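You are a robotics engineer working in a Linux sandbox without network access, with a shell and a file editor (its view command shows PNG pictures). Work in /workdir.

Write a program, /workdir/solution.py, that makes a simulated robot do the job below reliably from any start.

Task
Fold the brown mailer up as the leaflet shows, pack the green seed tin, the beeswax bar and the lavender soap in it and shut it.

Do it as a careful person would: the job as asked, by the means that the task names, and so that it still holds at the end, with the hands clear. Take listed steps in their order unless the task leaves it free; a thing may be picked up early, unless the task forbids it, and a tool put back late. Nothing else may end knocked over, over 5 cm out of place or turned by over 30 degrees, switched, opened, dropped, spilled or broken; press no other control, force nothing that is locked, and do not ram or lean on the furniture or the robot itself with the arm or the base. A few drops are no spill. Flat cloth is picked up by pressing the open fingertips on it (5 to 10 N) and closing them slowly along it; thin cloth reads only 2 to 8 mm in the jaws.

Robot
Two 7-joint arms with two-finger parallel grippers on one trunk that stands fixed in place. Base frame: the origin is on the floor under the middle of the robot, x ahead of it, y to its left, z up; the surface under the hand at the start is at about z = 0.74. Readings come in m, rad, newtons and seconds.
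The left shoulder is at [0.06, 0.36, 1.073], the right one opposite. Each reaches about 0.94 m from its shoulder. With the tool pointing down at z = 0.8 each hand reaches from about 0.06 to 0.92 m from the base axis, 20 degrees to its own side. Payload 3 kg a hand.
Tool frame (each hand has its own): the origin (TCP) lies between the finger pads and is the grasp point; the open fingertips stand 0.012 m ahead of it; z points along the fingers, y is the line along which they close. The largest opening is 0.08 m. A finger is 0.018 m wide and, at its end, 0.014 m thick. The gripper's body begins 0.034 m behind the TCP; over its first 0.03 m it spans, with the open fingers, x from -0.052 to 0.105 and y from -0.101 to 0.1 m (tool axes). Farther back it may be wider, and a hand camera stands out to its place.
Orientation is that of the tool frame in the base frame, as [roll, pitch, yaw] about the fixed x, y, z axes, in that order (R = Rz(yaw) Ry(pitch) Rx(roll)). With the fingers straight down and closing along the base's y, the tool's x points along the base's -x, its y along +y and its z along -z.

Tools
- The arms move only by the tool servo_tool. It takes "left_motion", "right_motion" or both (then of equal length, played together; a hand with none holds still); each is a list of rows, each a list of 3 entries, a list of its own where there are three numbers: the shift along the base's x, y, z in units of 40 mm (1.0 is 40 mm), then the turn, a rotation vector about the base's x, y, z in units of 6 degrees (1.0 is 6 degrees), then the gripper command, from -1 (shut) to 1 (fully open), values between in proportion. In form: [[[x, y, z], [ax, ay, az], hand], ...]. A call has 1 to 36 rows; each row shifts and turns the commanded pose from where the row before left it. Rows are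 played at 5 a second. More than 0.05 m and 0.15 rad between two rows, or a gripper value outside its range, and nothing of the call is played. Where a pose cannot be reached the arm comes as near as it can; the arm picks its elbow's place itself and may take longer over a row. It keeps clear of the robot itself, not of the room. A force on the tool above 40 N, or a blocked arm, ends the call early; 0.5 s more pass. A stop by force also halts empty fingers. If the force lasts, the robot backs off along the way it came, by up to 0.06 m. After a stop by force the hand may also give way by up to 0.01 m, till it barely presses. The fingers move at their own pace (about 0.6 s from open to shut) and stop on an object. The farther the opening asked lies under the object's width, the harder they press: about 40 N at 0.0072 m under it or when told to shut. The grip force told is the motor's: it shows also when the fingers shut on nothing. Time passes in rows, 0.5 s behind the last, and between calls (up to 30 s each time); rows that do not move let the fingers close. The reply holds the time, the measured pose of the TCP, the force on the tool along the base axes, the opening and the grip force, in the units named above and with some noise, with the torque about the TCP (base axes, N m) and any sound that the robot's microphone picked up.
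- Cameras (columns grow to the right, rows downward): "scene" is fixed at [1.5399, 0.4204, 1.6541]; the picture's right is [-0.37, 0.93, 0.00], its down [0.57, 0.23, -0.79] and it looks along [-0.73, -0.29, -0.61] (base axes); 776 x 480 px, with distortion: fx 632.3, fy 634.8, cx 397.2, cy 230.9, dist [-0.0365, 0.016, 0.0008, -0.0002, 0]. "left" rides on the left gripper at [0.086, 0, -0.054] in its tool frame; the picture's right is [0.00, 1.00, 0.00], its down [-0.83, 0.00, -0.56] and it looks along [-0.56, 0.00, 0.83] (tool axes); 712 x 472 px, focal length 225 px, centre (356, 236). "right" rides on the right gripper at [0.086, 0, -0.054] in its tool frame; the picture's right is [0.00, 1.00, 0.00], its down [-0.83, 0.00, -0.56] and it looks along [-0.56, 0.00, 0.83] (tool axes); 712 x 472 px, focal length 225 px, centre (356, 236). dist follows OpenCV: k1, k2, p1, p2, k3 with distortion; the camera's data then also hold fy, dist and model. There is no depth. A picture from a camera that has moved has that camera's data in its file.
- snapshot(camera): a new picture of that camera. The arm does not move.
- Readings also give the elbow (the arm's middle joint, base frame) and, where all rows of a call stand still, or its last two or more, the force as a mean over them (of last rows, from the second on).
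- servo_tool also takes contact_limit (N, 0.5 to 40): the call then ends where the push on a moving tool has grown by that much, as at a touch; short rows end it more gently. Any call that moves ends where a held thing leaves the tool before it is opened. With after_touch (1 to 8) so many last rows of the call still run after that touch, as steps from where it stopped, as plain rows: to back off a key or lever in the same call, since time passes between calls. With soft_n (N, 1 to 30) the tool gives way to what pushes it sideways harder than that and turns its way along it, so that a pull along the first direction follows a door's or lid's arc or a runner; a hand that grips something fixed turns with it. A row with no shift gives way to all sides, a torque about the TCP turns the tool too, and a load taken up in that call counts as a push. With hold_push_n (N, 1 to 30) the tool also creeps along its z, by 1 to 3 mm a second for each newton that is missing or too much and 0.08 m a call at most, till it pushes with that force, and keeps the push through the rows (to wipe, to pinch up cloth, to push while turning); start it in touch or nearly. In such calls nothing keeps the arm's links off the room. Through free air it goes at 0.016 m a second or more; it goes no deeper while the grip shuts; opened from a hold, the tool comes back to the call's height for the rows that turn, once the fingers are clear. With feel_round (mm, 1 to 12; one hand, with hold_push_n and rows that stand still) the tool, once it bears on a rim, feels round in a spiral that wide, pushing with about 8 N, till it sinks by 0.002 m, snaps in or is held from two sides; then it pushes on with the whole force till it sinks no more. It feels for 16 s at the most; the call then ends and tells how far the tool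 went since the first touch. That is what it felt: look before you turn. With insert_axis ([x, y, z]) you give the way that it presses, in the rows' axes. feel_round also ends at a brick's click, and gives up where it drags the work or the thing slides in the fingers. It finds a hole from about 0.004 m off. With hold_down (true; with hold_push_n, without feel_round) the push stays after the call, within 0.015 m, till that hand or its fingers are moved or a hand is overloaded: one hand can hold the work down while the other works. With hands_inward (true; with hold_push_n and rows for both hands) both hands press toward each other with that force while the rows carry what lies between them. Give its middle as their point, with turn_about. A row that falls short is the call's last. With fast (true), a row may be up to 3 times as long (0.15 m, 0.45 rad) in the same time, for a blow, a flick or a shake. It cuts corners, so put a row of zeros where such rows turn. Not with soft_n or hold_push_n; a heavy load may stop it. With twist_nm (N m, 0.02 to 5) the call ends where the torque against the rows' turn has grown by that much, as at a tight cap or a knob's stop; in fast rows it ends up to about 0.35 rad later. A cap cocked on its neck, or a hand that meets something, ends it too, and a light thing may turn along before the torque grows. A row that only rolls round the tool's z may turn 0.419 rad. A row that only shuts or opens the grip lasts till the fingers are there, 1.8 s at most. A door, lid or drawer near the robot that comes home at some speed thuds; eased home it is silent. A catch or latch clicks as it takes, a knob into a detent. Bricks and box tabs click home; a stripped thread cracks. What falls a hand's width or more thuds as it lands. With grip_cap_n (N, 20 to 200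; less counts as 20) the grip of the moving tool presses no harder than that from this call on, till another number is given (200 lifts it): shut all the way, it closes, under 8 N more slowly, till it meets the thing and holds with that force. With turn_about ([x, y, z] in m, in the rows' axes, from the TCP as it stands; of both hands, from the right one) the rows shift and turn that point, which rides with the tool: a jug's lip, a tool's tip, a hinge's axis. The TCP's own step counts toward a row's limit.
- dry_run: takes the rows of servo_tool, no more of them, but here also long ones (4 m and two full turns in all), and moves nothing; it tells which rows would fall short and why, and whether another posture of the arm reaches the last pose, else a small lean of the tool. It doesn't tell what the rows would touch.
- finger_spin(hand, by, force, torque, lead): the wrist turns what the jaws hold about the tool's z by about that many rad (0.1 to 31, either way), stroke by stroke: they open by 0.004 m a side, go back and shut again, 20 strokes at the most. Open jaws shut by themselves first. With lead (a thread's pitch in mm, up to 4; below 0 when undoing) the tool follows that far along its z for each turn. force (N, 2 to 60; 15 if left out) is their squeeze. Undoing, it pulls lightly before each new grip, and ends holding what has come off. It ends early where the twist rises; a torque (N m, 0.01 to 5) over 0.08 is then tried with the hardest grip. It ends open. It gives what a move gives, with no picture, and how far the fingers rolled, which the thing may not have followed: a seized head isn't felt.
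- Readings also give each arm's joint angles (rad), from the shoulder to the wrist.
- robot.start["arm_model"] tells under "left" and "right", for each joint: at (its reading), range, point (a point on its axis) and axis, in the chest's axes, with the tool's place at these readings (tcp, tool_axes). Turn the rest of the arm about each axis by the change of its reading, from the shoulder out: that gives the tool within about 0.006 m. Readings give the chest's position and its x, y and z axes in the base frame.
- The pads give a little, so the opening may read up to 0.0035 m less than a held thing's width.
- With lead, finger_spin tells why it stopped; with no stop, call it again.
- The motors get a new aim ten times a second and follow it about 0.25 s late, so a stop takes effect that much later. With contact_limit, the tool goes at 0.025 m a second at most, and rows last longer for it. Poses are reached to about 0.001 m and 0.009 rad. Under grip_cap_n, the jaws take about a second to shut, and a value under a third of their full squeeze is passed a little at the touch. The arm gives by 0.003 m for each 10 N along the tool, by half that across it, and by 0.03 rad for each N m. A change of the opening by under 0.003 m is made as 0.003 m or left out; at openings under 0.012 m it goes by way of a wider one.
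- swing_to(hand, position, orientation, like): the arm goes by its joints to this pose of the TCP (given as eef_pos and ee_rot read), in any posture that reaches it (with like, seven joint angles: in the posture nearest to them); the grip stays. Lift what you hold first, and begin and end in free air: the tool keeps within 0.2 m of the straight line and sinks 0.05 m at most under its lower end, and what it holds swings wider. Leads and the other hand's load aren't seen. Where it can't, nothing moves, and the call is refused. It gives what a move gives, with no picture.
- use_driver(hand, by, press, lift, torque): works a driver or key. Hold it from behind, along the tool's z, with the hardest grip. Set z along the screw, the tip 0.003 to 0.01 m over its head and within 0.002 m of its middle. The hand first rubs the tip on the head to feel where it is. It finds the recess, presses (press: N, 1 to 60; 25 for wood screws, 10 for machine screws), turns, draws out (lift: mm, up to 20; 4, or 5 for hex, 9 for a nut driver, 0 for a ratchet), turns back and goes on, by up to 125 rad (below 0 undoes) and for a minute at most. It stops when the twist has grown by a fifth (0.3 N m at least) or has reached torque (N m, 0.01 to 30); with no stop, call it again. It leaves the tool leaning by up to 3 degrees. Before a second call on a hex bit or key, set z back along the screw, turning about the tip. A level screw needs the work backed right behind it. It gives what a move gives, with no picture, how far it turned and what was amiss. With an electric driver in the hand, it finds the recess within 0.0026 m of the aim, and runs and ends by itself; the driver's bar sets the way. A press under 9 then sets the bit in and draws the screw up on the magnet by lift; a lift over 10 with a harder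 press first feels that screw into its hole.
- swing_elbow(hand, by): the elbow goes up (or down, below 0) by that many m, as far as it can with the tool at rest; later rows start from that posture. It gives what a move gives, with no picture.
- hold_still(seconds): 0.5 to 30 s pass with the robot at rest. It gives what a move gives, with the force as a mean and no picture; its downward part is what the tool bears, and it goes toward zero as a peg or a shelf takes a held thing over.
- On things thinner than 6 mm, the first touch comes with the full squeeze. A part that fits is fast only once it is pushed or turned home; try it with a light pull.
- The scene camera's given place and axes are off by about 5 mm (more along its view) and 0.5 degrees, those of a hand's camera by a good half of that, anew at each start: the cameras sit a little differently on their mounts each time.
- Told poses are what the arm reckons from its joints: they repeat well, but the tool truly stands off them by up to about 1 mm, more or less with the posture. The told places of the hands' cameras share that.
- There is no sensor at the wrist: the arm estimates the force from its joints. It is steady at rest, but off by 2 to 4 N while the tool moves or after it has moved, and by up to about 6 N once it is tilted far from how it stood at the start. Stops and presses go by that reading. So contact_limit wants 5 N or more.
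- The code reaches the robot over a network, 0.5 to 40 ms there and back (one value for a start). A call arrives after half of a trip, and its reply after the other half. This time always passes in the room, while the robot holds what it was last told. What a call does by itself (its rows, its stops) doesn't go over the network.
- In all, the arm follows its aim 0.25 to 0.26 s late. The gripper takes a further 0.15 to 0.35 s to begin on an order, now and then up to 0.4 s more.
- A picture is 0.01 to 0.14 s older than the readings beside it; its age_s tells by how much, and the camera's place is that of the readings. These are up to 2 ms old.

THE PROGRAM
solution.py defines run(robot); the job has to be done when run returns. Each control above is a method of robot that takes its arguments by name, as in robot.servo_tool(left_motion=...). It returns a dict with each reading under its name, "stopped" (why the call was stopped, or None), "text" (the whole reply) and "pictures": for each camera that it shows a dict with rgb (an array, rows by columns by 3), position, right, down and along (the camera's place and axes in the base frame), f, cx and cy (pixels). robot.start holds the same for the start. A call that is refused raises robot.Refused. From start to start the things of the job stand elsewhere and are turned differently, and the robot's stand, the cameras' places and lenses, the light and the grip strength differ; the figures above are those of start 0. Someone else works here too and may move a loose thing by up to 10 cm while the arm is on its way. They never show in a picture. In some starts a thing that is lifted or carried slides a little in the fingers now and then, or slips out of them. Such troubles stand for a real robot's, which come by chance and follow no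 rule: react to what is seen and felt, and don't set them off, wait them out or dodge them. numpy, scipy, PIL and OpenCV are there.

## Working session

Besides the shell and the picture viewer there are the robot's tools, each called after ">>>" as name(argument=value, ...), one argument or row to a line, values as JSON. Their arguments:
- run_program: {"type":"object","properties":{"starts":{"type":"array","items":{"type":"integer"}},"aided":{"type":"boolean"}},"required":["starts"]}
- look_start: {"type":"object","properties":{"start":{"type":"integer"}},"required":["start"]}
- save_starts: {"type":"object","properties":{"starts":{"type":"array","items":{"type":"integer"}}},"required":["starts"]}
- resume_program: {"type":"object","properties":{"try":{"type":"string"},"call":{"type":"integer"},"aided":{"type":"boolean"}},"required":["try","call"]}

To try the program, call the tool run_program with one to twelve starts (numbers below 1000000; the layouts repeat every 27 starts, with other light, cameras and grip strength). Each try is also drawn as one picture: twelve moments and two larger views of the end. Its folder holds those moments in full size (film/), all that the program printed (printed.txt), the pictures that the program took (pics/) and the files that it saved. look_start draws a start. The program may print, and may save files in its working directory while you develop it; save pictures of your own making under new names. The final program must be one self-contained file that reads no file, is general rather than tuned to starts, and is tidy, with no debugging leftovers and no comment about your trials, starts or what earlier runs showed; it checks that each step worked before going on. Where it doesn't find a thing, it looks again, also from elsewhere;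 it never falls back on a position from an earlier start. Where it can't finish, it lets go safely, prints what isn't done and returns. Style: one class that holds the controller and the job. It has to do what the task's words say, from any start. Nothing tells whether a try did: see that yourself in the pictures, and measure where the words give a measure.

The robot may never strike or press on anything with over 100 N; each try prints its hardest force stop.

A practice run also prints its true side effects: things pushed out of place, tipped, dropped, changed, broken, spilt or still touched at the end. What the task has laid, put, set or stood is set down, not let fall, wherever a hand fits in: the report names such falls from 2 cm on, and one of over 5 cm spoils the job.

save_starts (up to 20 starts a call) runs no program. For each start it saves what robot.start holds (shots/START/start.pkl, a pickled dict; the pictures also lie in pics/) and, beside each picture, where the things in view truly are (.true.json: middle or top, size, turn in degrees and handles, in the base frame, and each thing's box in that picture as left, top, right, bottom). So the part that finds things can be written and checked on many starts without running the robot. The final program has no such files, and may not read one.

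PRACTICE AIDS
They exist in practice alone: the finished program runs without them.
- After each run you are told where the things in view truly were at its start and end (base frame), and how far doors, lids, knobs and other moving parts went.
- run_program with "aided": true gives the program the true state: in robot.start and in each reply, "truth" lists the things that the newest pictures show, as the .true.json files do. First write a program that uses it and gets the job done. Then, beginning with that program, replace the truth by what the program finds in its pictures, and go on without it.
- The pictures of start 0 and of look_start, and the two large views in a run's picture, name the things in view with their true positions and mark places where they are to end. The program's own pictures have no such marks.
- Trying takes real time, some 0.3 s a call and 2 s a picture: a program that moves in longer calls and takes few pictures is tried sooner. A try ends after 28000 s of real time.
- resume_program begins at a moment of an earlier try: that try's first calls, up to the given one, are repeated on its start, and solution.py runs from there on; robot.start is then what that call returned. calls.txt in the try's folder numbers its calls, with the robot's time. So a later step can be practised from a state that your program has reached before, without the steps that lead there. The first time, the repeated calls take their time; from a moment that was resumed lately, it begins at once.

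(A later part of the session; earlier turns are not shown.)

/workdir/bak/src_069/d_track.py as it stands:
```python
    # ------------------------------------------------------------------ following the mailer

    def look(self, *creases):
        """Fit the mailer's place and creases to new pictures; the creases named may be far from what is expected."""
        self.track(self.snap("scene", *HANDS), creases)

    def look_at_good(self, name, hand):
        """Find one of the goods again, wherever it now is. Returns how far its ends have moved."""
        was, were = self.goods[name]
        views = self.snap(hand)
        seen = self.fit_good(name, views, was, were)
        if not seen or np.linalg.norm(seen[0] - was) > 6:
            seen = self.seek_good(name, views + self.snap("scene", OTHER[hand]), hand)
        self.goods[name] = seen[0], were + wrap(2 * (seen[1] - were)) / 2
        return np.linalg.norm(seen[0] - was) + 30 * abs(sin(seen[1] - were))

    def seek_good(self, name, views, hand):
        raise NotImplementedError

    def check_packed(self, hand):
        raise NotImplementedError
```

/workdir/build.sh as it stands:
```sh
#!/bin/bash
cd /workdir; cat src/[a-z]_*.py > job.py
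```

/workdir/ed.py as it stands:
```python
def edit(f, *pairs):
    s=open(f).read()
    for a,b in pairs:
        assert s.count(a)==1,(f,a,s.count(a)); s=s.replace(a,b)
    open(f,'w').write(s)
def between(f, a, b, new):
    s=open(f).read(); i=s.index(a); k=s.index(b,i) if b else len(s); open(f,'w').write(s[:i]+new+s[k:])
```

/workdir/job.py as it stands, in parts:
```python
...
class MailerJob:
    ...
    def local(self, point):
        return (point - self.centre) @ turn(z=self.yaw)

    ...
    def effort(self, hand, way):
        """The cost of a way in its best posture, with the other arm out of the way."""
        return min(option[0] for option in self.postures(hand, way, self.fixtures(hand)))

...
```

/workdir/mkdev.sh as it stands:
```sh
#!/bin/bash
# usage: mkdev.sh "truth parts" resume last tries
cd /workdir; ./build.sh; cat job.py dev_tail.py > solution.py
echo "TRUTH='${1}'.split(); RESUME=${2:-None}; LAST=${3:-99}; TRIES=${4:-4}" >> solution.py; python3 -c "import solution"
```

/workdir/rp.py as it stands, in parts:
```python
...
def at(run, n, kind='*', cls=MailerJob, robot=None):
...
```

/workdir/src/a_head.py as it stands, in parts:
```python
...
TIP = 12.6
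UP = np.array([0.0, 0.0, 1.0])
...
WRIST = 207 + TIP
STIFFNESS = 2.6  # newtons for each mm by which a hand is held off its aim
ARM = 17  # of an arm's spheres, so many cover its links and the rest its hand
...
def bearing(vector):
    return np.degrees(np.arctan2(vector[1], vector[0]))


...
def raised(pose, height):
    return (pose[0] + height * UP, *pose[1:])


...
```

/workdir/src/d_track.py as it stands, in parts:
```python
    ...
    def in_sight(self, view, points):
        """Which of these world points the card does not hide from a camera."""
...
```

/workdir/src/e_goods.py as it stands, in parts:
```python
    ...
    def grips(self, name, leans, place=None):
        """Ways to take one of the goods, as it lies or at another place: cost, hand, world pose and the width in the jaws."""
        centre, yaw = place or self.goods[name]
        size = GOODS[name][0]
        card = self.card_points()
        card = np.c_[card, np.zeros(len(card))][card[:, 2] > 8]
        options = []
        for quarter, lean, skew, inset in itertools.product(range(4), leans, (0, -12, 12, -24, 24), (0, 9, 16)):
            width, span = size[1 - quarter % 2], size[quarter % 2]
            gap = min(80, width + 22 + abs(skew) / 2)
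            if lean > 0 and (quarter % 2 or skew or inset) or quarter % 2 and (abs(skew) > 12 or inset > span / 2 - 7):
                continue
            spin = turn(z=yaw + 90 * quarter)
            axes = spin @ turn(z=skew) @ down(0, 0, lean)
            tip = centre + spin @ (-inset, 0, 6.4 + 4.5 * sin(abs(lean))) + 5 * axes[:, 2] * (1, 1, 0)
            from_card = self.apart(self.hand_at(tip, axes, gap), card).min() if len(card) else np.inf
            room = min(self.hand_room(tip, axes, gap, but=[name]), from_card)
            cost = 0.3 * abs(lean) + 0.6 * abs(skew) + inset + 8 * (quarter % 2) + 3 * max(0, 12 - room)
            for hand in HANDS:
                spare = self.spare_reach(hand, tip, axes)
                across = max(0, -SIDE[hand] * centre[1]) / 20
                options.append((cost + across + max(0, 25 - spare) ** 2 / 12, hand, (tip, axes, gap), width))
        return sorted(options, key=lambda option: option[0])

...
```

```bash
cd /workdir && n=$(grep -n "laid beside \[ 26" runs/099_start211/log.txt | head -1 | cut -d: -f1); sed -n "$((n+8)),$((n+50))p" runs/099_start211/log.txt | cut -c1-260; grep -n -B8 -A3 "passed its limit" runs/099_start140/log.txt runs/099_start208/log.txt | cut -c18-330 | head -50
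```

```text
  590 1051s travel:528<travel:2039<park:563 l [-208.3 -222.3  315.6] e F[-2.5 -0.5  1. ] g0.0  
  591 1053s travel:528<travel:2039<park:563 r [ 191.3 -237.2  314.9] e F[-0.5 -2.6  1.1] g0.0  
  594 LOOK review:944<recover:1882<recover:2044 1s [294, -54] moved [ 0.2 -0.   0.1]  ERR [-0.1  0.3  0.2] 
  597 SEEK beeswax bar [660.1   7.3   0. ] 7 ERR [2.1 0.3 0. ] 1 t0
STAND_OFF beeswax bar awkward 2->2 from [750.3  37.9 -87.8] by [0. 0. 0.]
  598 1058s travel:528<travel:2039<park:563 r [ 378.5 -245.1  315.6] e F[0.2 0.6 0.6] g0.0  
  599 1060s travel:528<travel:2039<pick:1061 l [ 27.7 -92.   77.4] e F[-0.5  0.8  0. ] g0.0  
  600 1061s travel:535<travel:2039<pick:1061 l [ 26.4 -91.3  75.8] e[-0.7  0.5 -0.9] F[ 0.2 -0.1 -0.6] g56.6  
  603 SEEK beeswax bar [659.7   5.7   0. ] 183 ERR [ 1.7 -1.3  0. ] -3 t0
  603 GOOD beeswax bar [659.7   5.7   0. ] 3 moved 4.0 ERR [ 1.7 -1.3  0. ] -3 t0
  604 1063s pick:1064<put_in:1190<put_in:2034 l [ 27.8 -92.   30.1] e[-0.9  0.3 -0.6] F[-0.5 -0.2  1.5] g56.6  
  608 1065s travel:525<travel:2039<park:563 l [ 27.3 -92.1 129. ] e[-1.4  0.1 -1.7] F[-1.1 -0.1  0.5] g56.6  
  609 1068s travel:528<travel:2039<park:563 l [-209.  -222.5  314.7] e F[-1.1 -0.5 -1.1] g56.6  
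  610 1070s travel:528<travel:2039<park:563 r [ 191.4 -237.5  315.2] e F[1.9 0.  1.5] g0.0  
  611 1072s look_from:955<seek_good:965<seek_good:1996 l [-175.  -323.5  330.5] e[-0.1  0.3  0.5] F[ 0.3 -0.7 -2.1] g56.6 | r [ 223.8 -339.5  330. ] e[-1.  -0.1  0. ] F[ 1.4 -1.1  2.4] g0.0  
  614 SEEK beeswax bar [660.4   7.6   0. ] 7 ERR [2.4 0.6 0. ] 1 t0
  614 GOOD beeswax bar [660.4   7.6   0. ] 7 moved 434.0 ERR [2.4 0.6 0. ] 1 t0
  615 1074s rise:449<pick:1074<put_in:1190 l [-174.7 -323.8  399.9] e[ 0.2 -0.  -0.1] F[0.7 1.9 0.5] g56.6  
  616 GOOD beeswax bar [661.4   7.9   0. ] 6 moved 1.5 ERR [3.4 0.9 0. ] 0 t0
  617 1077s travel:528<travel:2039<park:563 r [ 378.1 -244.9  314.8] e F[ 0.3 -0.5  2.3] g0.0  
  618 1080s travel:528<travel:2039<pick:1061 l [ 26.5 -90.1  76.6] e F[-0.7 -1.7  1.2] g56.6  
  621 SEEK beeswax bar [661.8   5.6   0. ] 197 ERR [ 3.8 -1.4  0. ] 11 t0
  621 GOOD beeswax bar [661.8   5.6   0. ] 17 moved 7.8 ERR [ 3.8 -1.4  0. ] 11 t0
  622 1082s pick:1064<put_in:1190<put_in:2034 l [ 28.7 -91.   30.7] e[-0.3 -0.9 -0. ] F[-1.6 -0.4 -0.1] g56.6  
  626 1086s travel:525<travel:2039<park:563 l [ 29.  -90.9 431.2] e[ 0.  -0.8  0.5] F[-0.8  0.8  0.6] g56.6  
  627 1089s travel:528<travel:2039<park:563 l [-209.3 -221.9  434.8] e F[-0.8 -2.2  0.1] g56.6  
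  628 1090s travel:535<travel:2039<park:563 l [-208.3 -222.5  315.7] e[ 0.5 -0.2  0.7] F[-0.3 -0.7  0.9] g56.6  
  629 1091s travel:528<travel:2039<park:563 r [ 190.1 -237.3  314.6] e F[-0.9 -0.7  2.1] g0.0  
  630 1093s look_from:955<seek_good:965<seek_good:1996 l [-174.7 -324.6  330.1] e[ 0.2 -0.9  0.1] F[-1.2  0.1  0.7] g56.6 | r [ 226.  -339.3  330.1] e[1.2 0.1 0.1] F[ 1.6 -1.3  3.4] g0.0  
  633 SEEK beeswax bar [660.6   8.    0. ] 6 ERR [2.6 1.  0. ] -0 t0
  633 GOOD beeswax bar [660.6   8.    0. ] 6 moved 439.2 ERR [2.6 1.  0. ] -0 t0
  634 1095s rise:449<pick:1074<put_in:1190 l [-174.1 -324.6  400.6] e[ 0.8 -0.8  0.6] F[-2.  -0.1  0.5] g56.6  
  635 GOOD beeswax bar [660.5   7.3   0. ] 7 moved 1.1 ERR [2.5 0.3 0. ] 1 t0
  636 1098s travel:528<travel:2039<park:563 r [ 378.3 -245.   314.3] e F[-0.7 -0.2  2.4] g0.0  
  637 1101s travel:528<travel:2039<pick:1061 l [ 27.4 -91.2  76.4] e F[-1.5 -0.2  0.6] g56.6  
  640 SEEK beeswax bar [661.   6.   0.] 201 ERR [ 3. -1.  0.] 15 t0
  640 GOOD beeswax bar [661.   6.   0.] 21 moved 8.9 ERR [ 3. -1.  0.] 15 t0
  641 1103s pick:1064<put_in:1190<put_in:2034 l [ 27.9 -91.1  31.6] e[-0.6 -0.2  0.9] F[ 0.7 -0.6 -0.4] g56.6  
  645 1107s travel:525<travel:2039<park:563 l [ 27.5 -91.5 431.1] e[-1.  -0.5  0.4] F[-1.7 -1.1  1.1] g56.6  
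  646 1109s travel:528<travel:2039<park:563 l [-209.2 -222.3  435.1] e F[-0.8 -0.8  1.4] g56.6  
  647 1111s travel:535<travel:2039<park:563 l [-208.6 -222.2  315.2] e[0.3 0.2 0.2] F[-0.1 -0.9  0.1] g56.6  
  648 1113s travel:528<travel:2039<park:563 r [ 191.4 -237.8  314.6] e F[-0.6  0.   0.1] g0.0  
  649 1115s look_from:955<seek_good:965<seek_good:1996 l [-175.  -323.6  329.8] e[-0.1  0.1 -0.2] F[-0.8 -0.2  1. ] g56.6 | r [ 223.2 -338.9  330.6] e[-1.6  0.5  0.6] F[ 0.9 -0.1  3.4] g0.0  
/log.txt-299-  336 621s grip:452<grip:2021<roll_side:1688 l [-74.8  -0.2  31. ] e[ 0.7 -0.2  1. ] F[1.3 0.1 1.3] g42.3 lfe=89 lbe=89 low=88 lwt=93 
/log.txt-300-  337 622s insist:1717<roll_side:1687<tried:1889 l [-79.8  -0.5  24.9] e[ 0.7 -0.5  0.9] F[1.1 0.2 2.3] g42.1 liw=49 x=609 
/log.txt-301-  338 623s grip:452<grip:2021<roll_side:1688 l [-79.5  -0.4  24. ] e[ 1.  -0.4  0. ] F[2.1 0.5 1.4] g32.4 liw=54 y=77 
/log.txt-302-  339 624s insist:1717<roll_side:1687<tried:1889 l [-83.9  -0.9  21.4] e[ 1.1 -0.9  0.4] F[3.3 0.4 0.6] g32.4 liw=61 [o88.7 t94.0 i61.1 x61.50 z8.55] 
/log.txt-303-  340 625s grip:452<grip:2021<roll_side:1688 l [-84.2  -0.5  21.4] e[ 0.8 -0.5  0.4] F[ 3.3 -0.2  1.1] g21.8 liw=69 [o89.0 t93.2 i69.1 x68.37 z5.80] 
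/log.txt-304-  341 626s insist:1717<roll_side:1687<tried:1889 l [-85.7  -0.8  21.3] e[ 2.8 -0.8  0.3] F[ 6.6  0.2 -0.1] g21.7  [o89.0 t93.2 i69.1 x68.37 z5.80] 
/log.txt-305-  342 628s grip:452<grip:2021<roll_side:1688 l [-88.8   0.2  22.2] e[-0.3  0.2  1.2] F[0.7 0.6 0.4] g9.3 low=90 lwt=70 liw=110 [o89.9 t70.2 i109.8 x86.81 z5.45] STOP stopped in row 1 (left hand): the held thing left the tool; the commanded pose is now the measured one
/log.txt-306-  343 628s insist:1717<roll_side:1690<tried:1889 l [-90.4  -0.3  21.1] e[ 0.1 -0.3  0.1] F[-0.3 -2.1  0. ] g15.2  [o89.8 t69.9 i108.7 x85.37 z5.52] 
/log.txt:307:  344 630s insist:1717<roll_side:1692<tried:1889 l [-90.3  -0.3  16. ] e[ 0.2 -0.3  4. ] F[ 0.6 -0.3 -1. ] g15.2 liw=108 [o89.8 t70.2 i108.3 x85.26 z5.48] STOP stopped in row 5 (left hand): the force on the tool passed its limit at 40 N (the readings are from after the 
/log.txt:308:TROUBLE RuntimeError('stopped in row 5 (left hand): the force on the tool passed its limit at 40 N (the readings are from after the stop); the commanded pose is now the measured one') move:424<go:435<work:439<insist:1717<roll_side:1692
/log.txt-309--- locking the left wall: fw=86 bw=84 lid=-21 rfe=98 rbe=97 lfe=90 lbe=90 low=90 lwt=70 liw=108 x=610 y=76 yaw=-91 tinX=356 tinY=-146 barX=283 barY=40 soapX=297 soapY=-47 leafletX=519 leafletY=-369 est [609.1  77.  -90.8  85.9  85.8 -23.2  -0.7  98.6  98.1  -0.6   1.    0.6  -2.   99.   92.2  -0.4  
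/log.txt-310-  345 630s recover:1869<recover:2044<tried:1889 l [-90.3  -0.4  16. ] e[ 0.  -0.1  0. ] F[ 0.7 -1.  -1.2] g15.2 | r [ 56.1 -53.5  37.8] e[ 0.  -0.2  0. ] F[ 1.4  0.8 -2.3] g2.9  
/log.txt-311-  346 632s wait:455<recover:1870<recover:2044 l [-90.3  -0.4  16.1] e[ 0.  -0.1  0.1] F[ 0.6 -1.  -1.3] g15.2 | r [ 56.1 -53.4  37.8] e[ 0.  -0.1  0. ] F[ 1.4  0.8 -1.9] g2.9  

/log.txt-184-  208 LOOK look:933<pin:1467<fold_walls:1554 1s [254, -63] moved [ 0.1  0.6 -0. ]  ERR [ 0.3 -0.4 -0.1] 
/log.txt-185-  209 345s pin:1468<fold_walls:1554<tried:1889 r [-10.4 -21.7  11.9] e[-0.4  0.3  0.9] F[-0.4 -0.4  0. ] g0.0  
/log.txt-186-  210 346s press:464<pin:1469<fold_walls:1554 r [-10.3 -21.6   1.8] e[-0.3  0.4  0.9] F[-1.4 -0.1  1.4] g0.0  
/log.txt-187-  211 347s press:464<pin:1469<fold_walls:1554 r [-10.2 -21.5   1.8] e[-0.2  0.5  4.6] F[-3.5 -2.1  8. ] g0.0  
/log.txt-188-  212 349s press:464<fold_walls:1556<tried:1889 r [ -9.6 -20.6   5.5] e[ 0.4  1.4 11. ] F[-7.8 -0.9 22.4] g0.0  
/log.txt-189-  213 350s press:464<fold_walls:1556<tried:1889 r [ -9.6 -20.6   5.6] e[0.4 1.4 7.4] F[-4.7  0.6 13.6] g0.0  
/log.txt-190-  214 352s travel:528<travel:2039<fold_walls:1557 l [ -0.1 270.9 184.2] e F[-0.3  1.9 -0.6] g0.0  
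/log.txt-191-  215 355s fold_walls:1558<tried:1889 l [ -0.3 125.4  26.8] e[-0.3 -0.6  0.3] F[0.6 2.1 1.2] g0.0 bw=56 
/log.txt:192:  216 361s fold_walls:1559<tried:1889 l [ 2.3 29.6 37.5] e[ 2.3 12.1 16.5] F[1.9 3.3 4.7] g0.0 | r [ -8.7 -22.1   6.2] e[ 1.3 -0.1  8. ] F[-3.3 -1.2  0.7] g9.9 bw=123 lid=-11 x=556 y=100 STOP stopped in row 26 (right hand): the force on the tool passed its limit at 40 N (the readings are from after 
/log.txt-193-  217 362s fold_walls:1559<tried:1889 r [ -8.8 -21.1   5.6] e[1.2 0.9 7.5] F[-4.9 -1.9 16.9] g0.0  
/log.txt-194-  218 364s fold_walls:1559<tried:1889 l [ 2.6 19.5 29.3] e[2.6 2.  8.3] F[ 0.9  6.4 25.9] g0.0 bw=137 lid=-48 rbe=-4 lbe=-4 
/log.txt-195-  219 366s wait:455<fold_walls:1560<tried:1889 l [ 2.5 19.1 29. ] e[2.5 1.6 8. ] F[ 1.4  5.5 25.4] g0.0 | r [ -8.8 -21.1   5.6] e[1.2 0.9 7.5] F[-4.  -2.3 16.2] g0.0 rbe=-7 lbe=-7 
```

```bash
cd /workdir && cat src/d_track.py; grep -n "def " src/c_see.py
```

```text
    # ------------------------------------------------------------------ following the mailer

    def in_sight(self, view, points):
        """Which of these world points the card does not hide from a camera."""
        eye = self.eye(view)[0]
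        clear = np.ones(len(points), bool)
        for name, (spin, shift) in self.folded().items():
            start, end = (points - shift) @ spin, (eye - shift) @ spin
            share = ((3 * (end[2] > 1.5) - start[:, 2]) / (end[2] - start[:, 2]))[:, None]
            hit = start[:, :2] + share * (end[:2] - start[:, :2])
            clear &= (np.abs(share[:, 0] - 0.5) > 0.5) | (hit @ BOUNDS[name][:, :2].T > BOUNDS[name][:, 2]).any(1)
        return clear

    def outline(self, view, points, ahead):
        """Where edges lie in a view: pixels, pixels per mm along them, their normals and pixels per mm across."""
        pixels = self.project(view, points)
        along = self.project(view, ahead) - pixels
        normals = along[..., ::-1] * (1, -1) / (np.linalg.norm(along, axis=-1, keepdims=True) + 1e-9)
        return pixels, along, normals, self.scale(view, points)

    def contrast(self, view, pixels, step):
        """How clearly, from 0 to 1, a view shows a change across these pixels; NaN where it shows nothing."""
        change = (self.sample(view, pixels + step) - self.sample(view, pixels - step)) ** 2 @ np.float32([6, 6, 1])
        return change / (change + 0.12 ** 2)

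    def fit(self, views, unsure, scales, learn=False):
        """Draw the model's edges onto those in the views, given how unsure its place and then its creases are.

        With learn, the cameras' mounts are fitted too, against what all earlier views have told of them.
        """
        unknowns = [(self.state, index) for index in range(len(unsure))]
        unknowns += list(itertools.product(self.mounts.values(), range(6))) * learn
        stiffness = block_diag(np.diag(1 / np.square(unsure)), *[self.certainty] * learn)
        moved = np.zeros(len(unknowns))
        offsets, taps = np.linspace(-3, 3, 25), np.linspace(-6, 6, 5)
        for scale in scales:
            points, ahead, beside = self.rims()
            seen = [self.in_sight(view, beside) for view in views]
            lines = [self.outline(view, points[mask], ahead[mask]) for view, mask in zip(views, seen)]
            profiles, widths, rates = [], [], []
            for view, (pixels, along, normals, size) in zip(views, lines):
                width = np.hypot(scale * size, 0.7)
                across = (normals * width)[:, None, None] * offsets[:, None, None]
                grid = pixels[:, None, None] + across + along[:, None, None] * taps[:, None]
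                step = (normals * np.maximum(0.8, width / 3))[:, None]
                profiles.append(self.contrast(view, grid.reshape(len(grid), -1, 2), step).reshape(grid.shape[:3]).mean(2))
                widths.append(width[:, 0])
            for array, index in unknowns:
                array[index] += 0.1
                nudged = self.rims()[0]
                rates.append(np.concatenate([((self.project(view, nudged[mask]) - line[0]) * line[2]).sum(1)
                                             for view, mask, line in zip(views, seen, lines)]) / 0.1)
                array[index] -= 0.1
            profiles, rates = np.vstack(profiles), np.array(rates).T / np.concatenate(widths)[:, None]
            shown = np.isfinite(profiles).all(1)
            profiles, rates, change = profiles[shown] ** 2, rates[shown], np.zeros(len(unknowns))
            for _ in range(12):
                pull = profiles * np.exp(-(offsets - (rates @ change)[:, None]) ** 2 / 2)
                trust = 0.3 / (pull.sum(1) + 0.5)
                spread = np.linalg.inv((rates.T * trust * pull.sum(1)) @ rates + stiffness)
                change = spread @ (rates.T @ (trust * (pull @ offsets)) - stiffness @ moved)
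            moved += change
            for (array, index), amount in zip(unknowns, change):
                array[index] += amount
        if learn:
            self.certainty = np.linalg.inv(spread[len(unsure):, len(unsure):])

    def calibrate(self, views):
        """Find how the cameras sit on their mounts, from their views of the flat blank."""
        self.mounts = {camera: np.zeros(6) for camera in self.mounts}
        self.certainty = np.diag(1 / np.repeat([5, 0.5, 3, 0.3, 3, 0.3], 3) ** 2)
        self.fit(views, (20, 20, 20), (8, 5, 3, 2, 1, 0.6, 0.6), learn=True)

    def agreement(self, views, scale, shifts=np.zeros((1, 3)), every=1):
        """How well the model's edges lie on edges of plain surfaces in the views, for each of these shifts of the mailer."""
        points, ahead, beside = self.rims()[:, ::every]
        score = np.zeros(len(shifts))
        for view in views:
            seen = self.in_sight(view, beside)
            if seen.any():
                pixels, _, normals, size = self.outline(view, points[seen] + shifts[:, None], ahead[seen] + shifts[:, None])
                step = normals * np.hypot(scale * size, 1)
                inward = self.project(view, points[seen]) - self.project(view, beside[seen])
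                inward = np.sign((inward * normals).sum(2, keepdims=True))
                within = self.contrast(view, pixels + inward * (2 * step + 3 * size * normals), step)
                score += np.nansum(self.contrast(view, pixels, step) - np.fmax(within, 0.3), 1)
        return score * every

    def search(self, views, reach, swing, step):
        """The likeliest places and turns of the mailer, within so many mm and degrees of what is expected."""
        steps = np.arange(-reach, reach + 1, step)
        shifts = np.array([(x, y, 0.0) for x in steps for y in steps if np.hypot(x, y) <= reach + step])
        expected, found = self.state.copy(), []
        for by in np.arange(-swing, swing + 1, step / 2):
            self.state[2] = expected[2] + by
            scores = self.agreement(views, 0.7 * step, shifts, step - 1)
            found += [(scores[index], np.append(expected[:2] + shifts[index, :2], self.yaw)) for index in np.argsort(-scores)[:3]]
        self.state[:] = expected
        places = []
        for _, place in sorted(found, key=lambda option: -option[0]):
            if all(np.linalg.norm((place - other) * (1, 1, 2)) > 2.5 * step for other in places):
                places.append(place)
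        return places[:2]

    def track(self, views, creases, swing=40):
        """Fit the model to these views from several guesses and keep the best fit; where none fits, try every turn."""
        expected, places, fits = self.state.copy(), [], []
        unsure = [15, 15, 15] + [0.05 if crease in self.locked else 10 if crease in creases else 3 for crease in CREASES]
        for place in [expected[:3], *self.search(views, 24, 8, 4), *self.search(views, 128, swing, 8)]:
            self.state[:] = *place, *expected[3:]
            self.fit(views, unsure[:3], (3, 1.5))
            if any(np.abs(self.state[:3] - other).max() < 1 for other in places):
                continue
            places.append(self.state[:3].copy())
            for crease in creases:
                was, scores = self.angle(crease), {}
                for angle in [was] if crease in self.locked else range(-32, 113, 4):
                    self.expect({crease: angle})
                    scores[angle] = self.agreement(views, 2)[0] - 0.05 * min(abs(angle - was), 40)
                self.expect({crease: max(scores, key=scores.get)})
            self.fit(views, unsure, (2, 1, 0.6))
            fits.append((self.agreement(views, 0.8)[0], self.state.copy()))
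        score, self.state[:] = max(fits, key=lambda fit: fit[0])
        if score > 52:
            return self.fit(views, unsure, (0.6, 0.6), learn=True)
        self.state[:] = expected
        if swing == 180:
            raise RuntimeError("the mailer is not to be made out")
        return self.track(views, creases, 180)

    def look(self, *creases):
        """Fit the mailer's place and creases to new pictures; the creases named may be far from what is expected."""
        self.track(self.snap("scene", *HANDS), creases)

    def still_there(self, name, views, within):
        """How one of the goods lies in these views, if that is within so many mm of where it lay."""
        seen = self.fit_good(name, views, *self.goods[name])
        return seen if seen and np.linalg.norm(seen[0] - self.goods[name][0]) < within else None

    def review(self, *creases):
        """Look from above with both hands clear, and notice any of the goods that has been moved."""
        self.park(*HANDS)
        views = self.snap("scene", *HANDS)
        self.track(views, creases)
        for name, (centre, _) in self.goods.items():
            if name != self.held and not self.still_there(name, views, 10):
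                found = self.find_good(name, views, np.linalg.norm(PLANE - centre, axis=2) < 130)
                found = found and self.fit_good(name, views, *found)
                if found:
                    self.goods[name] = found
                    self.stowed.discard(name)

    def look_from(self, x, y, apart, camera):
        """New views, with both hands high on either side of a place."""
        self.move(*[[(np.array([x, y + apart * SIDE[hand], 330]), down(camera * SIDE[hand]))] for hand in HANDS], step=40)
        return self.snap("scene", *HANDS)

    def seek_good(self, name, views):
        """Search the table, as far as the hands reach, for one of the goods: in these views and then from other places."""
        reach = np.min([np.linalg.norm(GRID - SHOULDER[hand][:2], axis=2) for hand in HANDS], 0)
        for lookout in (None, (420, 0, 200, 135), (640, 50, 180, 45), (400, 50, 330, 90), (380, 0, 180, 40)):
            if lookout:
                if min(tip[2] for tip, _ in self.aim.values()) < 320:
                    self.park(*HANDS)
                views = self.look_from(*lookout)
            found = self.find_good(name, views, (self.support > 0) & (reach < 925))
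            found = found and self.fit_good(name, views, *found)
            if found:
                return found
        raise RuntimeError(f"the {name} is not to be seen")

    def look_at_good(self, name, hand):
        """Find one of the goods again. Returns how far its ends have moved, or the hand in search of it."""
        (was, were), tip = self.goods[name], self.aim[hand][0]
        views = self.snap(hand)
        seen = self.still_there(name, views, 8) or self.seek_good(name, views + self.snap("scene", OTHER[hand]))
        self.goods[name] = seen[0], were + wrap(2 * (seen[1] - were)) / 2
        return np.linalg.norm(seen[0] - was) + 30 * abs(sin(seen[1] - were)) + np.linalg.norm(self.aim[hand][0] - tip)

3:    def view(self, camera, picture):
28:    def snap(self, *cameras):
31:    def eye(self, view):
36:    def project(self, view, points):
46:    def scale(self, view, points):
52:    def sample(view, pixels):
56:    def plan_view(self, view, height=0.0):
61:    def stencil(shapes, centre, yaw, shape=GRID.shape[:2], origin=GRID[0, 0]):
70:    def distance_to(mask):
74:    def solid(mask):
79:    def at(field, points):
85:    def oblong(length, width, y=0.0):
88:    def match(self, layers, yaws, allowed):
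106:    def find_blank(self, views):
127:    def map_table(self, views):
148:    def map_clutter(self, covered):
158:    def find_leaflet(self, views, allowed):
160:        def white(height):
175:    def share(test, tones):
180:    def pale(tones):
184:    def coloured(tones, name):
190:    def find_good(self, name, views, allowed):
206:    def fit_good(self, name, views, centre, yaw):
228:        def misses(place):
```

```bash
cd /workdir && grep -n "in_sight" src/*.py; sed -n 28,45p src/c_see.py; sed -n 188,236p src/c_see.py
```

```text
src/c_see.py:195:            tone[allowed] = np.where(self.in_sight(view, PLANE[allowed] + height * UP)[:, None], tone[allowed], np.nan)
src/c_see.py:215:            shown = ways[:, self.in_sight(view, corners @ turn(z=yaw).T + centre + UP)[(body @ ways).argmax(0)]]
src/d_track.py:3:    def in_sight(self, view, points):
src/d_track.py:38:            seen = [self.in_sight(view, beside) for view in views]
src/d_track.py:79:            seen = self.in_sight(view, beside)
    def snap(self, *cameras):
        return [self.view(camera, self.heed(self.robot.snapshot(camera=camera))["pictures"][camera]) for camera in cameras]

    def eye(self, view):
        """Where the camera of a view truly stands and how it is turned, by its calibrated mount."""
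        mount = self.mounts[view["camera"]]
        return view["place"] + mount[:3] @ view["axes"], turn(*mount[3:]) @ view["axes"]

    def project(self, view, points):
        place, axes = self.eye(view)
        local = (points - place) @ axes.T
        x, y = np.moveaxis(local[..., :2] / np.maximum(local[..., 2:], 1e-3), -1, 0).clip(-3, 3)
        k1, k2, p1, p2, k3 = view["dist"]
        r = x * x + y * y
        radial = 1 + r * (k1 + r * (k2 + r * k3))
        bent = [x * radial + 2 * p1 * x * y + p2 * (r + 2 * x * x), y * radial + 2 * p2 * x * y + p1 * (r + 2 * y * y)]
        return np.stack(bent, -1) * view["focal"] + view["centre"]

        return (strength > 1) & (np.abs(tones[..., 1 - chroma]) < 0.15 + 0.12 * strength) & (tones[..., 2] > -1.2)

    def find_good(self, name, views, allowed):
        """Search these views for one of the goods: its colour, in its shape, amid table or card."""
        length, width, height = GOODS[name][0]
        tones = np.array([self.plan_view(view, height) - self.wood[view["camera"]] for view in views])
        for view, tone in zip(views, tones):
            tone[allowed] = np.where(self.in_sight(view, PLANE[allowed] + height * UP)[:, None], tone[allowed], np.nan)
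        whole = self.oblong(length, width)
        band = [self.oblong(26, width + 4)] if name == "beeswax bar" else []
        layers = [(self.share(self.coloured(tones, name), tones), [whole], band)] * 2
        layers += [(self.share(np.abs(tones[..., :2]).max(-1) < 0.13, tones),
                    [self.oblong(length + 44, width + 44)], [self.oblong(length + 20, width + 20)])]
        if band:
            layers += [(self.share(self.pale(tones), tones), [self.oblong(18, width - 8)], [])]
        score, centre, yaw = self.match(layers, range(0, 180, 6), allowed)
        return (centre, yaw) if score > 0.55 else None

    def fit_good(self, name, views, centre, yaw):
        """Fit the outline of one of the goods, a block with rounded edges, to its colour; None where it is not there."""
        (length, width, height), *_, foot = GOODS[name]
        corners = np.array([(*corner, z) for corner in self.oblong(length - 2 * ROUNDING, width - 2 * ROUNDING)
                            for z in (foot + ROUNDING, height - ROUNDING)])
        ways = np.array([cos(np.arange(0, 360, 15)), sin(np.arange(0, 360, 15))])
        seen = []
        for view in views:
            body, near = (self.project(view, (corners * grown) @ turn(z=yaw).T + centre) for grown in (1, (1.6, 1.9, 1)))
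            shown = ways[:, self.in_sight(view, corners @ turn(z=yaw).T + centre + UP)[(body @ ways).argmax(0)]]
            shape = view["tone"].shape[:2]
            if shown.shape[1] < 8 or near.min() < -20 or (near.max(0) > np.add(shape[::-1], 20)).any():
                continue
            body, near = (cv2.fillConvexPoly(np.zeros(shape, np.uint8), cv2.convexHull(np.int32(hull)), 1) for hull in (body, near))
            tinted = near & self.coloured(view["tone"] - self.wood[view["camera"]], name)
            blobs = cv2.connectedComponents(cv2.medianBlur(tinted, 3))[1]
            mask = (blobs > 0) & (np.bincount(blobs.ravel(), body.ravel()) > 0.02 * body.sum())[blobs]
            if mask.sum() > 0.09 * near.sum():
                seen.append((view, shown, (np.argwhere(mask)[:, ::-1] @ shown).max(0)))
        if not seen:
            return None

        def misses(place):
            body = corners @ turn(z=place[2]).T + (*place[:2], centre[2])
            return np.concatenate([(self.project(view, body) @ shown + ROUNDING * self.scale(view, body)).max(0) - extent
                                   for view, shown, extent in seen])

        fits = [least_squares(misses, (*centre[:2], yaw + by), loss="soft_l1") for by in (0, -60, 60)]
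        fit = min(fits, key=lambda fit: fit.cost * (1 if fit is fits[0] else 1.5))
        return np.array([*fit.x[:2], centre[2]]), fit.x[2]
```

```bash
cd /workdir && cat > /tmp/e2.py <<'E'
from ed import edit
edit('src/d_track.py',
('''    def in_sight(self, view, points):
        """Which of these world points the card does not hide from a camera."""
        eye = self.eye(view)[0]
''','''    def in_sight(self, view, points):
        return self.seen_from(self.eye(view)[0], points)

    def seen_from(self, eye, points):
        """Which of these world points the card does not hide from a camera at this place."""
'''))
edit('src/e_goods.py',
("""            cost = 0.3 * abs(lean) + 0.6 * abs(skew) + inset + 8 * (quarter % 2) + 3 * max(0, 12 - room)
""","""            blind = len(card) and not self.seen_from(tip + axes @ LENS, centre + [size[2] * UP])[0]
            cost = 0.3 * abs(lean) + 0.6 * abs(skew) + inset + 8 * (quarter % 2) + 3 * max(0, 12 - room) + 40 * blind
"""))
edit('src/a_head.py',
("""STIFFNESS = 2.6""","""LENS = np.array([86, 0, -54 - TIP])  # a hand's camera about its fingertips
STIFFNESS = 2.6"""))
E
PYTHONPATH=.:$PYTHONPATH python3 /tmp/e2.py && ./build.sh && cat > /tmp/n4.py <<'E'
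from rp import *
j=at('099_start211',597,'seek')
name='beeswax bar'
j.goods[name]=(np.array([660.1,7.3,0]),7); j.held=None
for c,h,p,w in j.grips(name,(5,)): print(round(c),h,j.local(p[0]),round(bearing(p[1][:,0])), round(j.effort(h,[raised(p,70),p])))
E
PYTHONPATH=.:$PYTHONPATH python3 /tmp/n4.py
```

```text
28 left [ 27.  -90.9   6.8] -173 10
28 right [ 27.  -90.9   6.8] -173 3
42 left [ 27.1 -91.8   6.8] 7 3
42 right [ 27.1 -91.8   6.8] 7 4
```

```bash
cd /workdir && ./mkdev.sh "beside" None 99 8; cp -r src bak/src_100; awk 'length>132' job.py | wc -l
```

```text
0
```

>>> run_program(
  starts=[211,201],
  aided=true,
)

```text
start 211: the program ran to its end; ended at 1284 s after 801 calls; force stops 0; side effects: none; picture: runs/100_start211/film.png
truly, at the start (base frame, m): brown mailer middle [0.56, -0.015, 0.741], turned 165.0 degrees; green seed tin middle [0.812, 0.056, 0.748], turned -166.0 degrees; brown mailer inside top [0.558, -0.019, 0.743], turned 165.0 degrees; beeswax bar middle [0.827, -0.176, 0.748], turned -148.0 degrees; lavender soap middle [0.308, -0.119, 0.749], turned -3.0 degrees; mailer leaflet middle [0.553, -0.383, 0.873], turned 175.0 degrees; brown mailer tuck flap middle [0.499, -0.242, 0.741], turned to -0.0 degrees (shut 90.0, open 0.0); brown mailer lid middle [0.518, -0.169, 0.741], turned to -0.0 degrees (shut 90.0, open 0.0); brown mailer left lid wing middle [0.618, -0.196, 0.741], turned to 0.0 degrees (shut 90.0, open 0.0); brown mailer right lid wing middle [0.419, -0.143, 0.741], turned to 0.0 degrees (shut 90.0, open 0.0); brown mailer back wall middle [0.539, -0.093, 0.741], turned to -0.0 degrees (shut 90.0, open 0.0); brown mailer left back ear middle [0.648, -0.121, 0.741], turned to 0.0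 degrees (shut 90.0, open 0.0); brown mailer right back ear middle [0.43, -0.063, 0.741], turned to 0.0 degrees (shut 90.0, open 0.0); brown mailer right front ear middle [0.471, 0.09, 0.741], turned to -0.0 degrees (shut 90.0, open 0.0); brown mailer front wall middle [0.58, 0.062, 0.741], turned to 0.0 degrees (shut 90.0, open 0.0); brown mailer left outer wall middle [0.678, -0.047, 0.741], turned to -0.0 degrees (shut 90.0, open 0.0)
truly, at the end (base frame, m): brown mailer middle [0.559, 0.035, 0.741], turned 1.0 degrees; mailer leaflet middle [0.553, -0.383, 0.873], turned 175.0 degrees; brown mailer left wall top middle [0.469, 0.034, 0.799], turned to 91.8 degrees (shut 90.0, open 0.0); brown mailer back wall middle [0.558, 0.086, 0.771], turned to 91.1 degrees (shut 90.0, open 0.0); brown mailer front wall middle [0.56, -0.017, 0.77], turned to 89.3 degrees (shut 90.0, open 0.0); brown mailer lid middle [0.559, 0.036, 0.797], turned to 91.5 degrees (shut 90.0, open 0.0); brown mailer left inner wall middle [0.472, 0.034, 0.771], turned to 87.5 degrees (shut 90.0, open 0.0); brown mailer left outer wall middle [0.465, 0.034, 0.771], turned to 89.5 degrees (shut 90.0, open 0.0); brown mailer right wall top middle [0.649, 0.037, 0.799], turned to 91.9 degrees (shut 90.0, open 0.0); brown mailer right lid wing middle [0.639, 0.038, 0.776], turned to 95.3 degrees (shut 90.0, open 0.0); brown mailer right inner wall middle [0.645, 0.037, 0.771], turned to 87.4 degrees (shut 90.0, open 0.0); brown mailer right outer wall middle [0.652, 0.037, 0.771], turned to 89.5 degrees (shut 90.0, open 0.0)
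truly, parts that move: brown mailer tuck flap turns from 90 (shut) to 0 (open) degrees: -0 at the start, -1.8 to 118.5 on the way, 88 at the end; brown mailer lid turns from 90 (shut) to 0 (open) degrees: -0 at the start, -48.6 to 91.5 on the way, 91.5 at the end; brown mailer left lid wing turns from 90 (shut) to 0 (open) degrees: 0 at the start, -0.1 to 157.6 on the way, 93.9 at the end; brown mailer right lid wing turns from 90 (shut) to 0 (open) degrees: 0 at the start, -0.7 to 160.5 on the way, 95.3 at the end; brown mailer back wall turns from 90 (shut) to 0 (open) degrees: -0 at the start, -0 to 151.4 on the way, 91.1 at the end; brown mailer left back ear turns from 90 (shut) to 0 (open) degrees: 0 at the start, -41.4 to 163 on the way, 89.5 at the end; brown mailer right back ear turns from 90 (shut) to 0 (open) degrees: 0 at the start, -41.4 to 163.6 on the way, 89.4 at the end; brown mailer right front ear turns from 90 (shut) to 0 (open) degrees: -0 at the start, -22.9 to 163.4 on the way, 89.5 at the end
packing the green seed tin: laid beside [142 -35  28] -90
packing the beeswax bar: laid beside [ 26.4 -92.   28. ] -87
packing the lavender soap: laid beside [  44.6 -111.9   28. ] -145
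packing the lavender soap: could not take hold of the lavender soap
The mailer is folded, packed and shut.

start 201: the program ran to its end; ended at 1247 s after 814 calls; force stops 2, the hardest at 46 N; side effects: none; picture: runs/100_start201/film.png
truly, at the start (base frame, m): brown mailer middle [0.65, 0.282, 0.741], turned -72.0 degrees; green seed tin middle [0.644, 0.582, 0.748], turned 119.0 degrees; brown mailer inside top [0.654, 0.283, 0.743], turned -72.0 degrees; beeswax bar middle [0.755, 0.548, 0.748], turned 91.0 degrees; lavender soap middle [0.618, -0.024, 0.749], turned 4.0 degrees; brown mailer right front ear middle [0.61, 0.15, 0.741], turned to -0.0 degrees (shut 90.0, open 0.0); brown mailer right inner wall middle [0.708, 0.105, 0.741], turned to -0.0 degrees (shut 90.0, open 0.0); brown mailer right wall top middle [0.698, 0.135, 0.741], turned to -0.0 degrees (shut 90.0, open 0.0); brown mailer right outer wall middle [0.688, 0.165, 0.741], turned to -0.0 degrees (shut 90.0, open 0.0); brown mailer front wall middle [0.574, 0.257, 0.741], turned to 0.0 degrees (shut 90.0, open 0.0); brown mailer right back ear middle [0.76, 0.199, 0.741], turned to 0.0 degrees (shut 90.0, open 0.0); brown mailer left front ear middle [0.54, 0.364, 0.741], turned to -0.0 degrees (shut 90.0, open 0.0); brown mailer left inner wall middle [0.592, 0.459, 0.741], turned to -0.0 degrees (shut 90.0, open 0.0); brown mailer left wall top middle [0.602, 0.429, 0.741], turned to -0.0 degrees (shut 90.0, open 0.0); brown mailer left outer wall middle [0.612, 0.398, 0.741], turned to -0.0 degrees (shut 90.0, open 0.0); brass wing nut middle [0.628, 0.685, 0.764], turned -90.0 degrees
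truly, at the end (base frame, m): brown mailer middle [0.917, -0.002, 0.741], turned -92.0 degrees; green seed tin middle [0.907, -0.052, 0.751], turned 177.0 degrees; brown mailer inside top [0.921, -0.002, 0.743], turned -92.0 degrees; beeswax bar middle [0.911, 0.051, 0.751], turned 1.0 degrees; lavender soap middle [0.801, -0.137, 0.749], turned 4.0 degrees
truly, parts that move: brown mailer right front ear turns from 90 (shut) to 0 (open) degrees: -0 at the start, -27.8 to 162.3 on the way, 90 at the end; brown mailer right inner wall turns from 90 (shut) to 0 (open) degrees: -0 at the start, -0 to 99.9 on the way, 90.9 at the end; brown mailer right wall top turns from 90 (shut) to 0 (open) degrees: -0 at the start, -0 to 99 on the way, 88.4 at the end; brown mailer right outer wall turns from 90 (shut) to 0 (open) degrees: -0 at the start, -0 to 90.6 on the way, 89.5 at the end; brown mailer front wall turns from 90 (shut) to 0 (open) degrees: 0 at the start, 0 to 148.4 on the way, 89.9 at the end; brown mailer right back ear turns from 90 (shut) to 0 (open) degrees: 0 at the start, -31.3 to 165.2 on the way, 89.4 at the end; brown mailer left front ear turns from 90 (shut) to 0 (open) degrees: -0 at the start, -27.8 to 164 on the way, 89.8 at the end; brown mailer left inner wall turns from 90 (shut) to 0 (open) degrees: -0 at the start, -0.5 to 107.4 on the way, 89.9 at the end
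folding the right ears in: a pose is out of reach
packing the green seed tin: laid beside [-142  -35   28] -90
packing the beeswax bar: laid beside [-35. -92.  28.] -85
packing the lavender soap: stopped in row 4 (right hand): the force on the tool passed its limit at 46 N (the readings are from after the stop); the commanded pose is now the measured one
packing the lavender soap: the jaws missed the card
packing the lavender soap: a pose is out of reach
packing the lavender soap: no free way for the left hand
packing the lavender soap: no free way for the left hand
packing the lavender soap: no free way for the left hand
packing the lavender soap: no free way for the left hand
packing the lavender soap: no free way for the left hand
Not done: packing the lavender soap, shutting the lid
```

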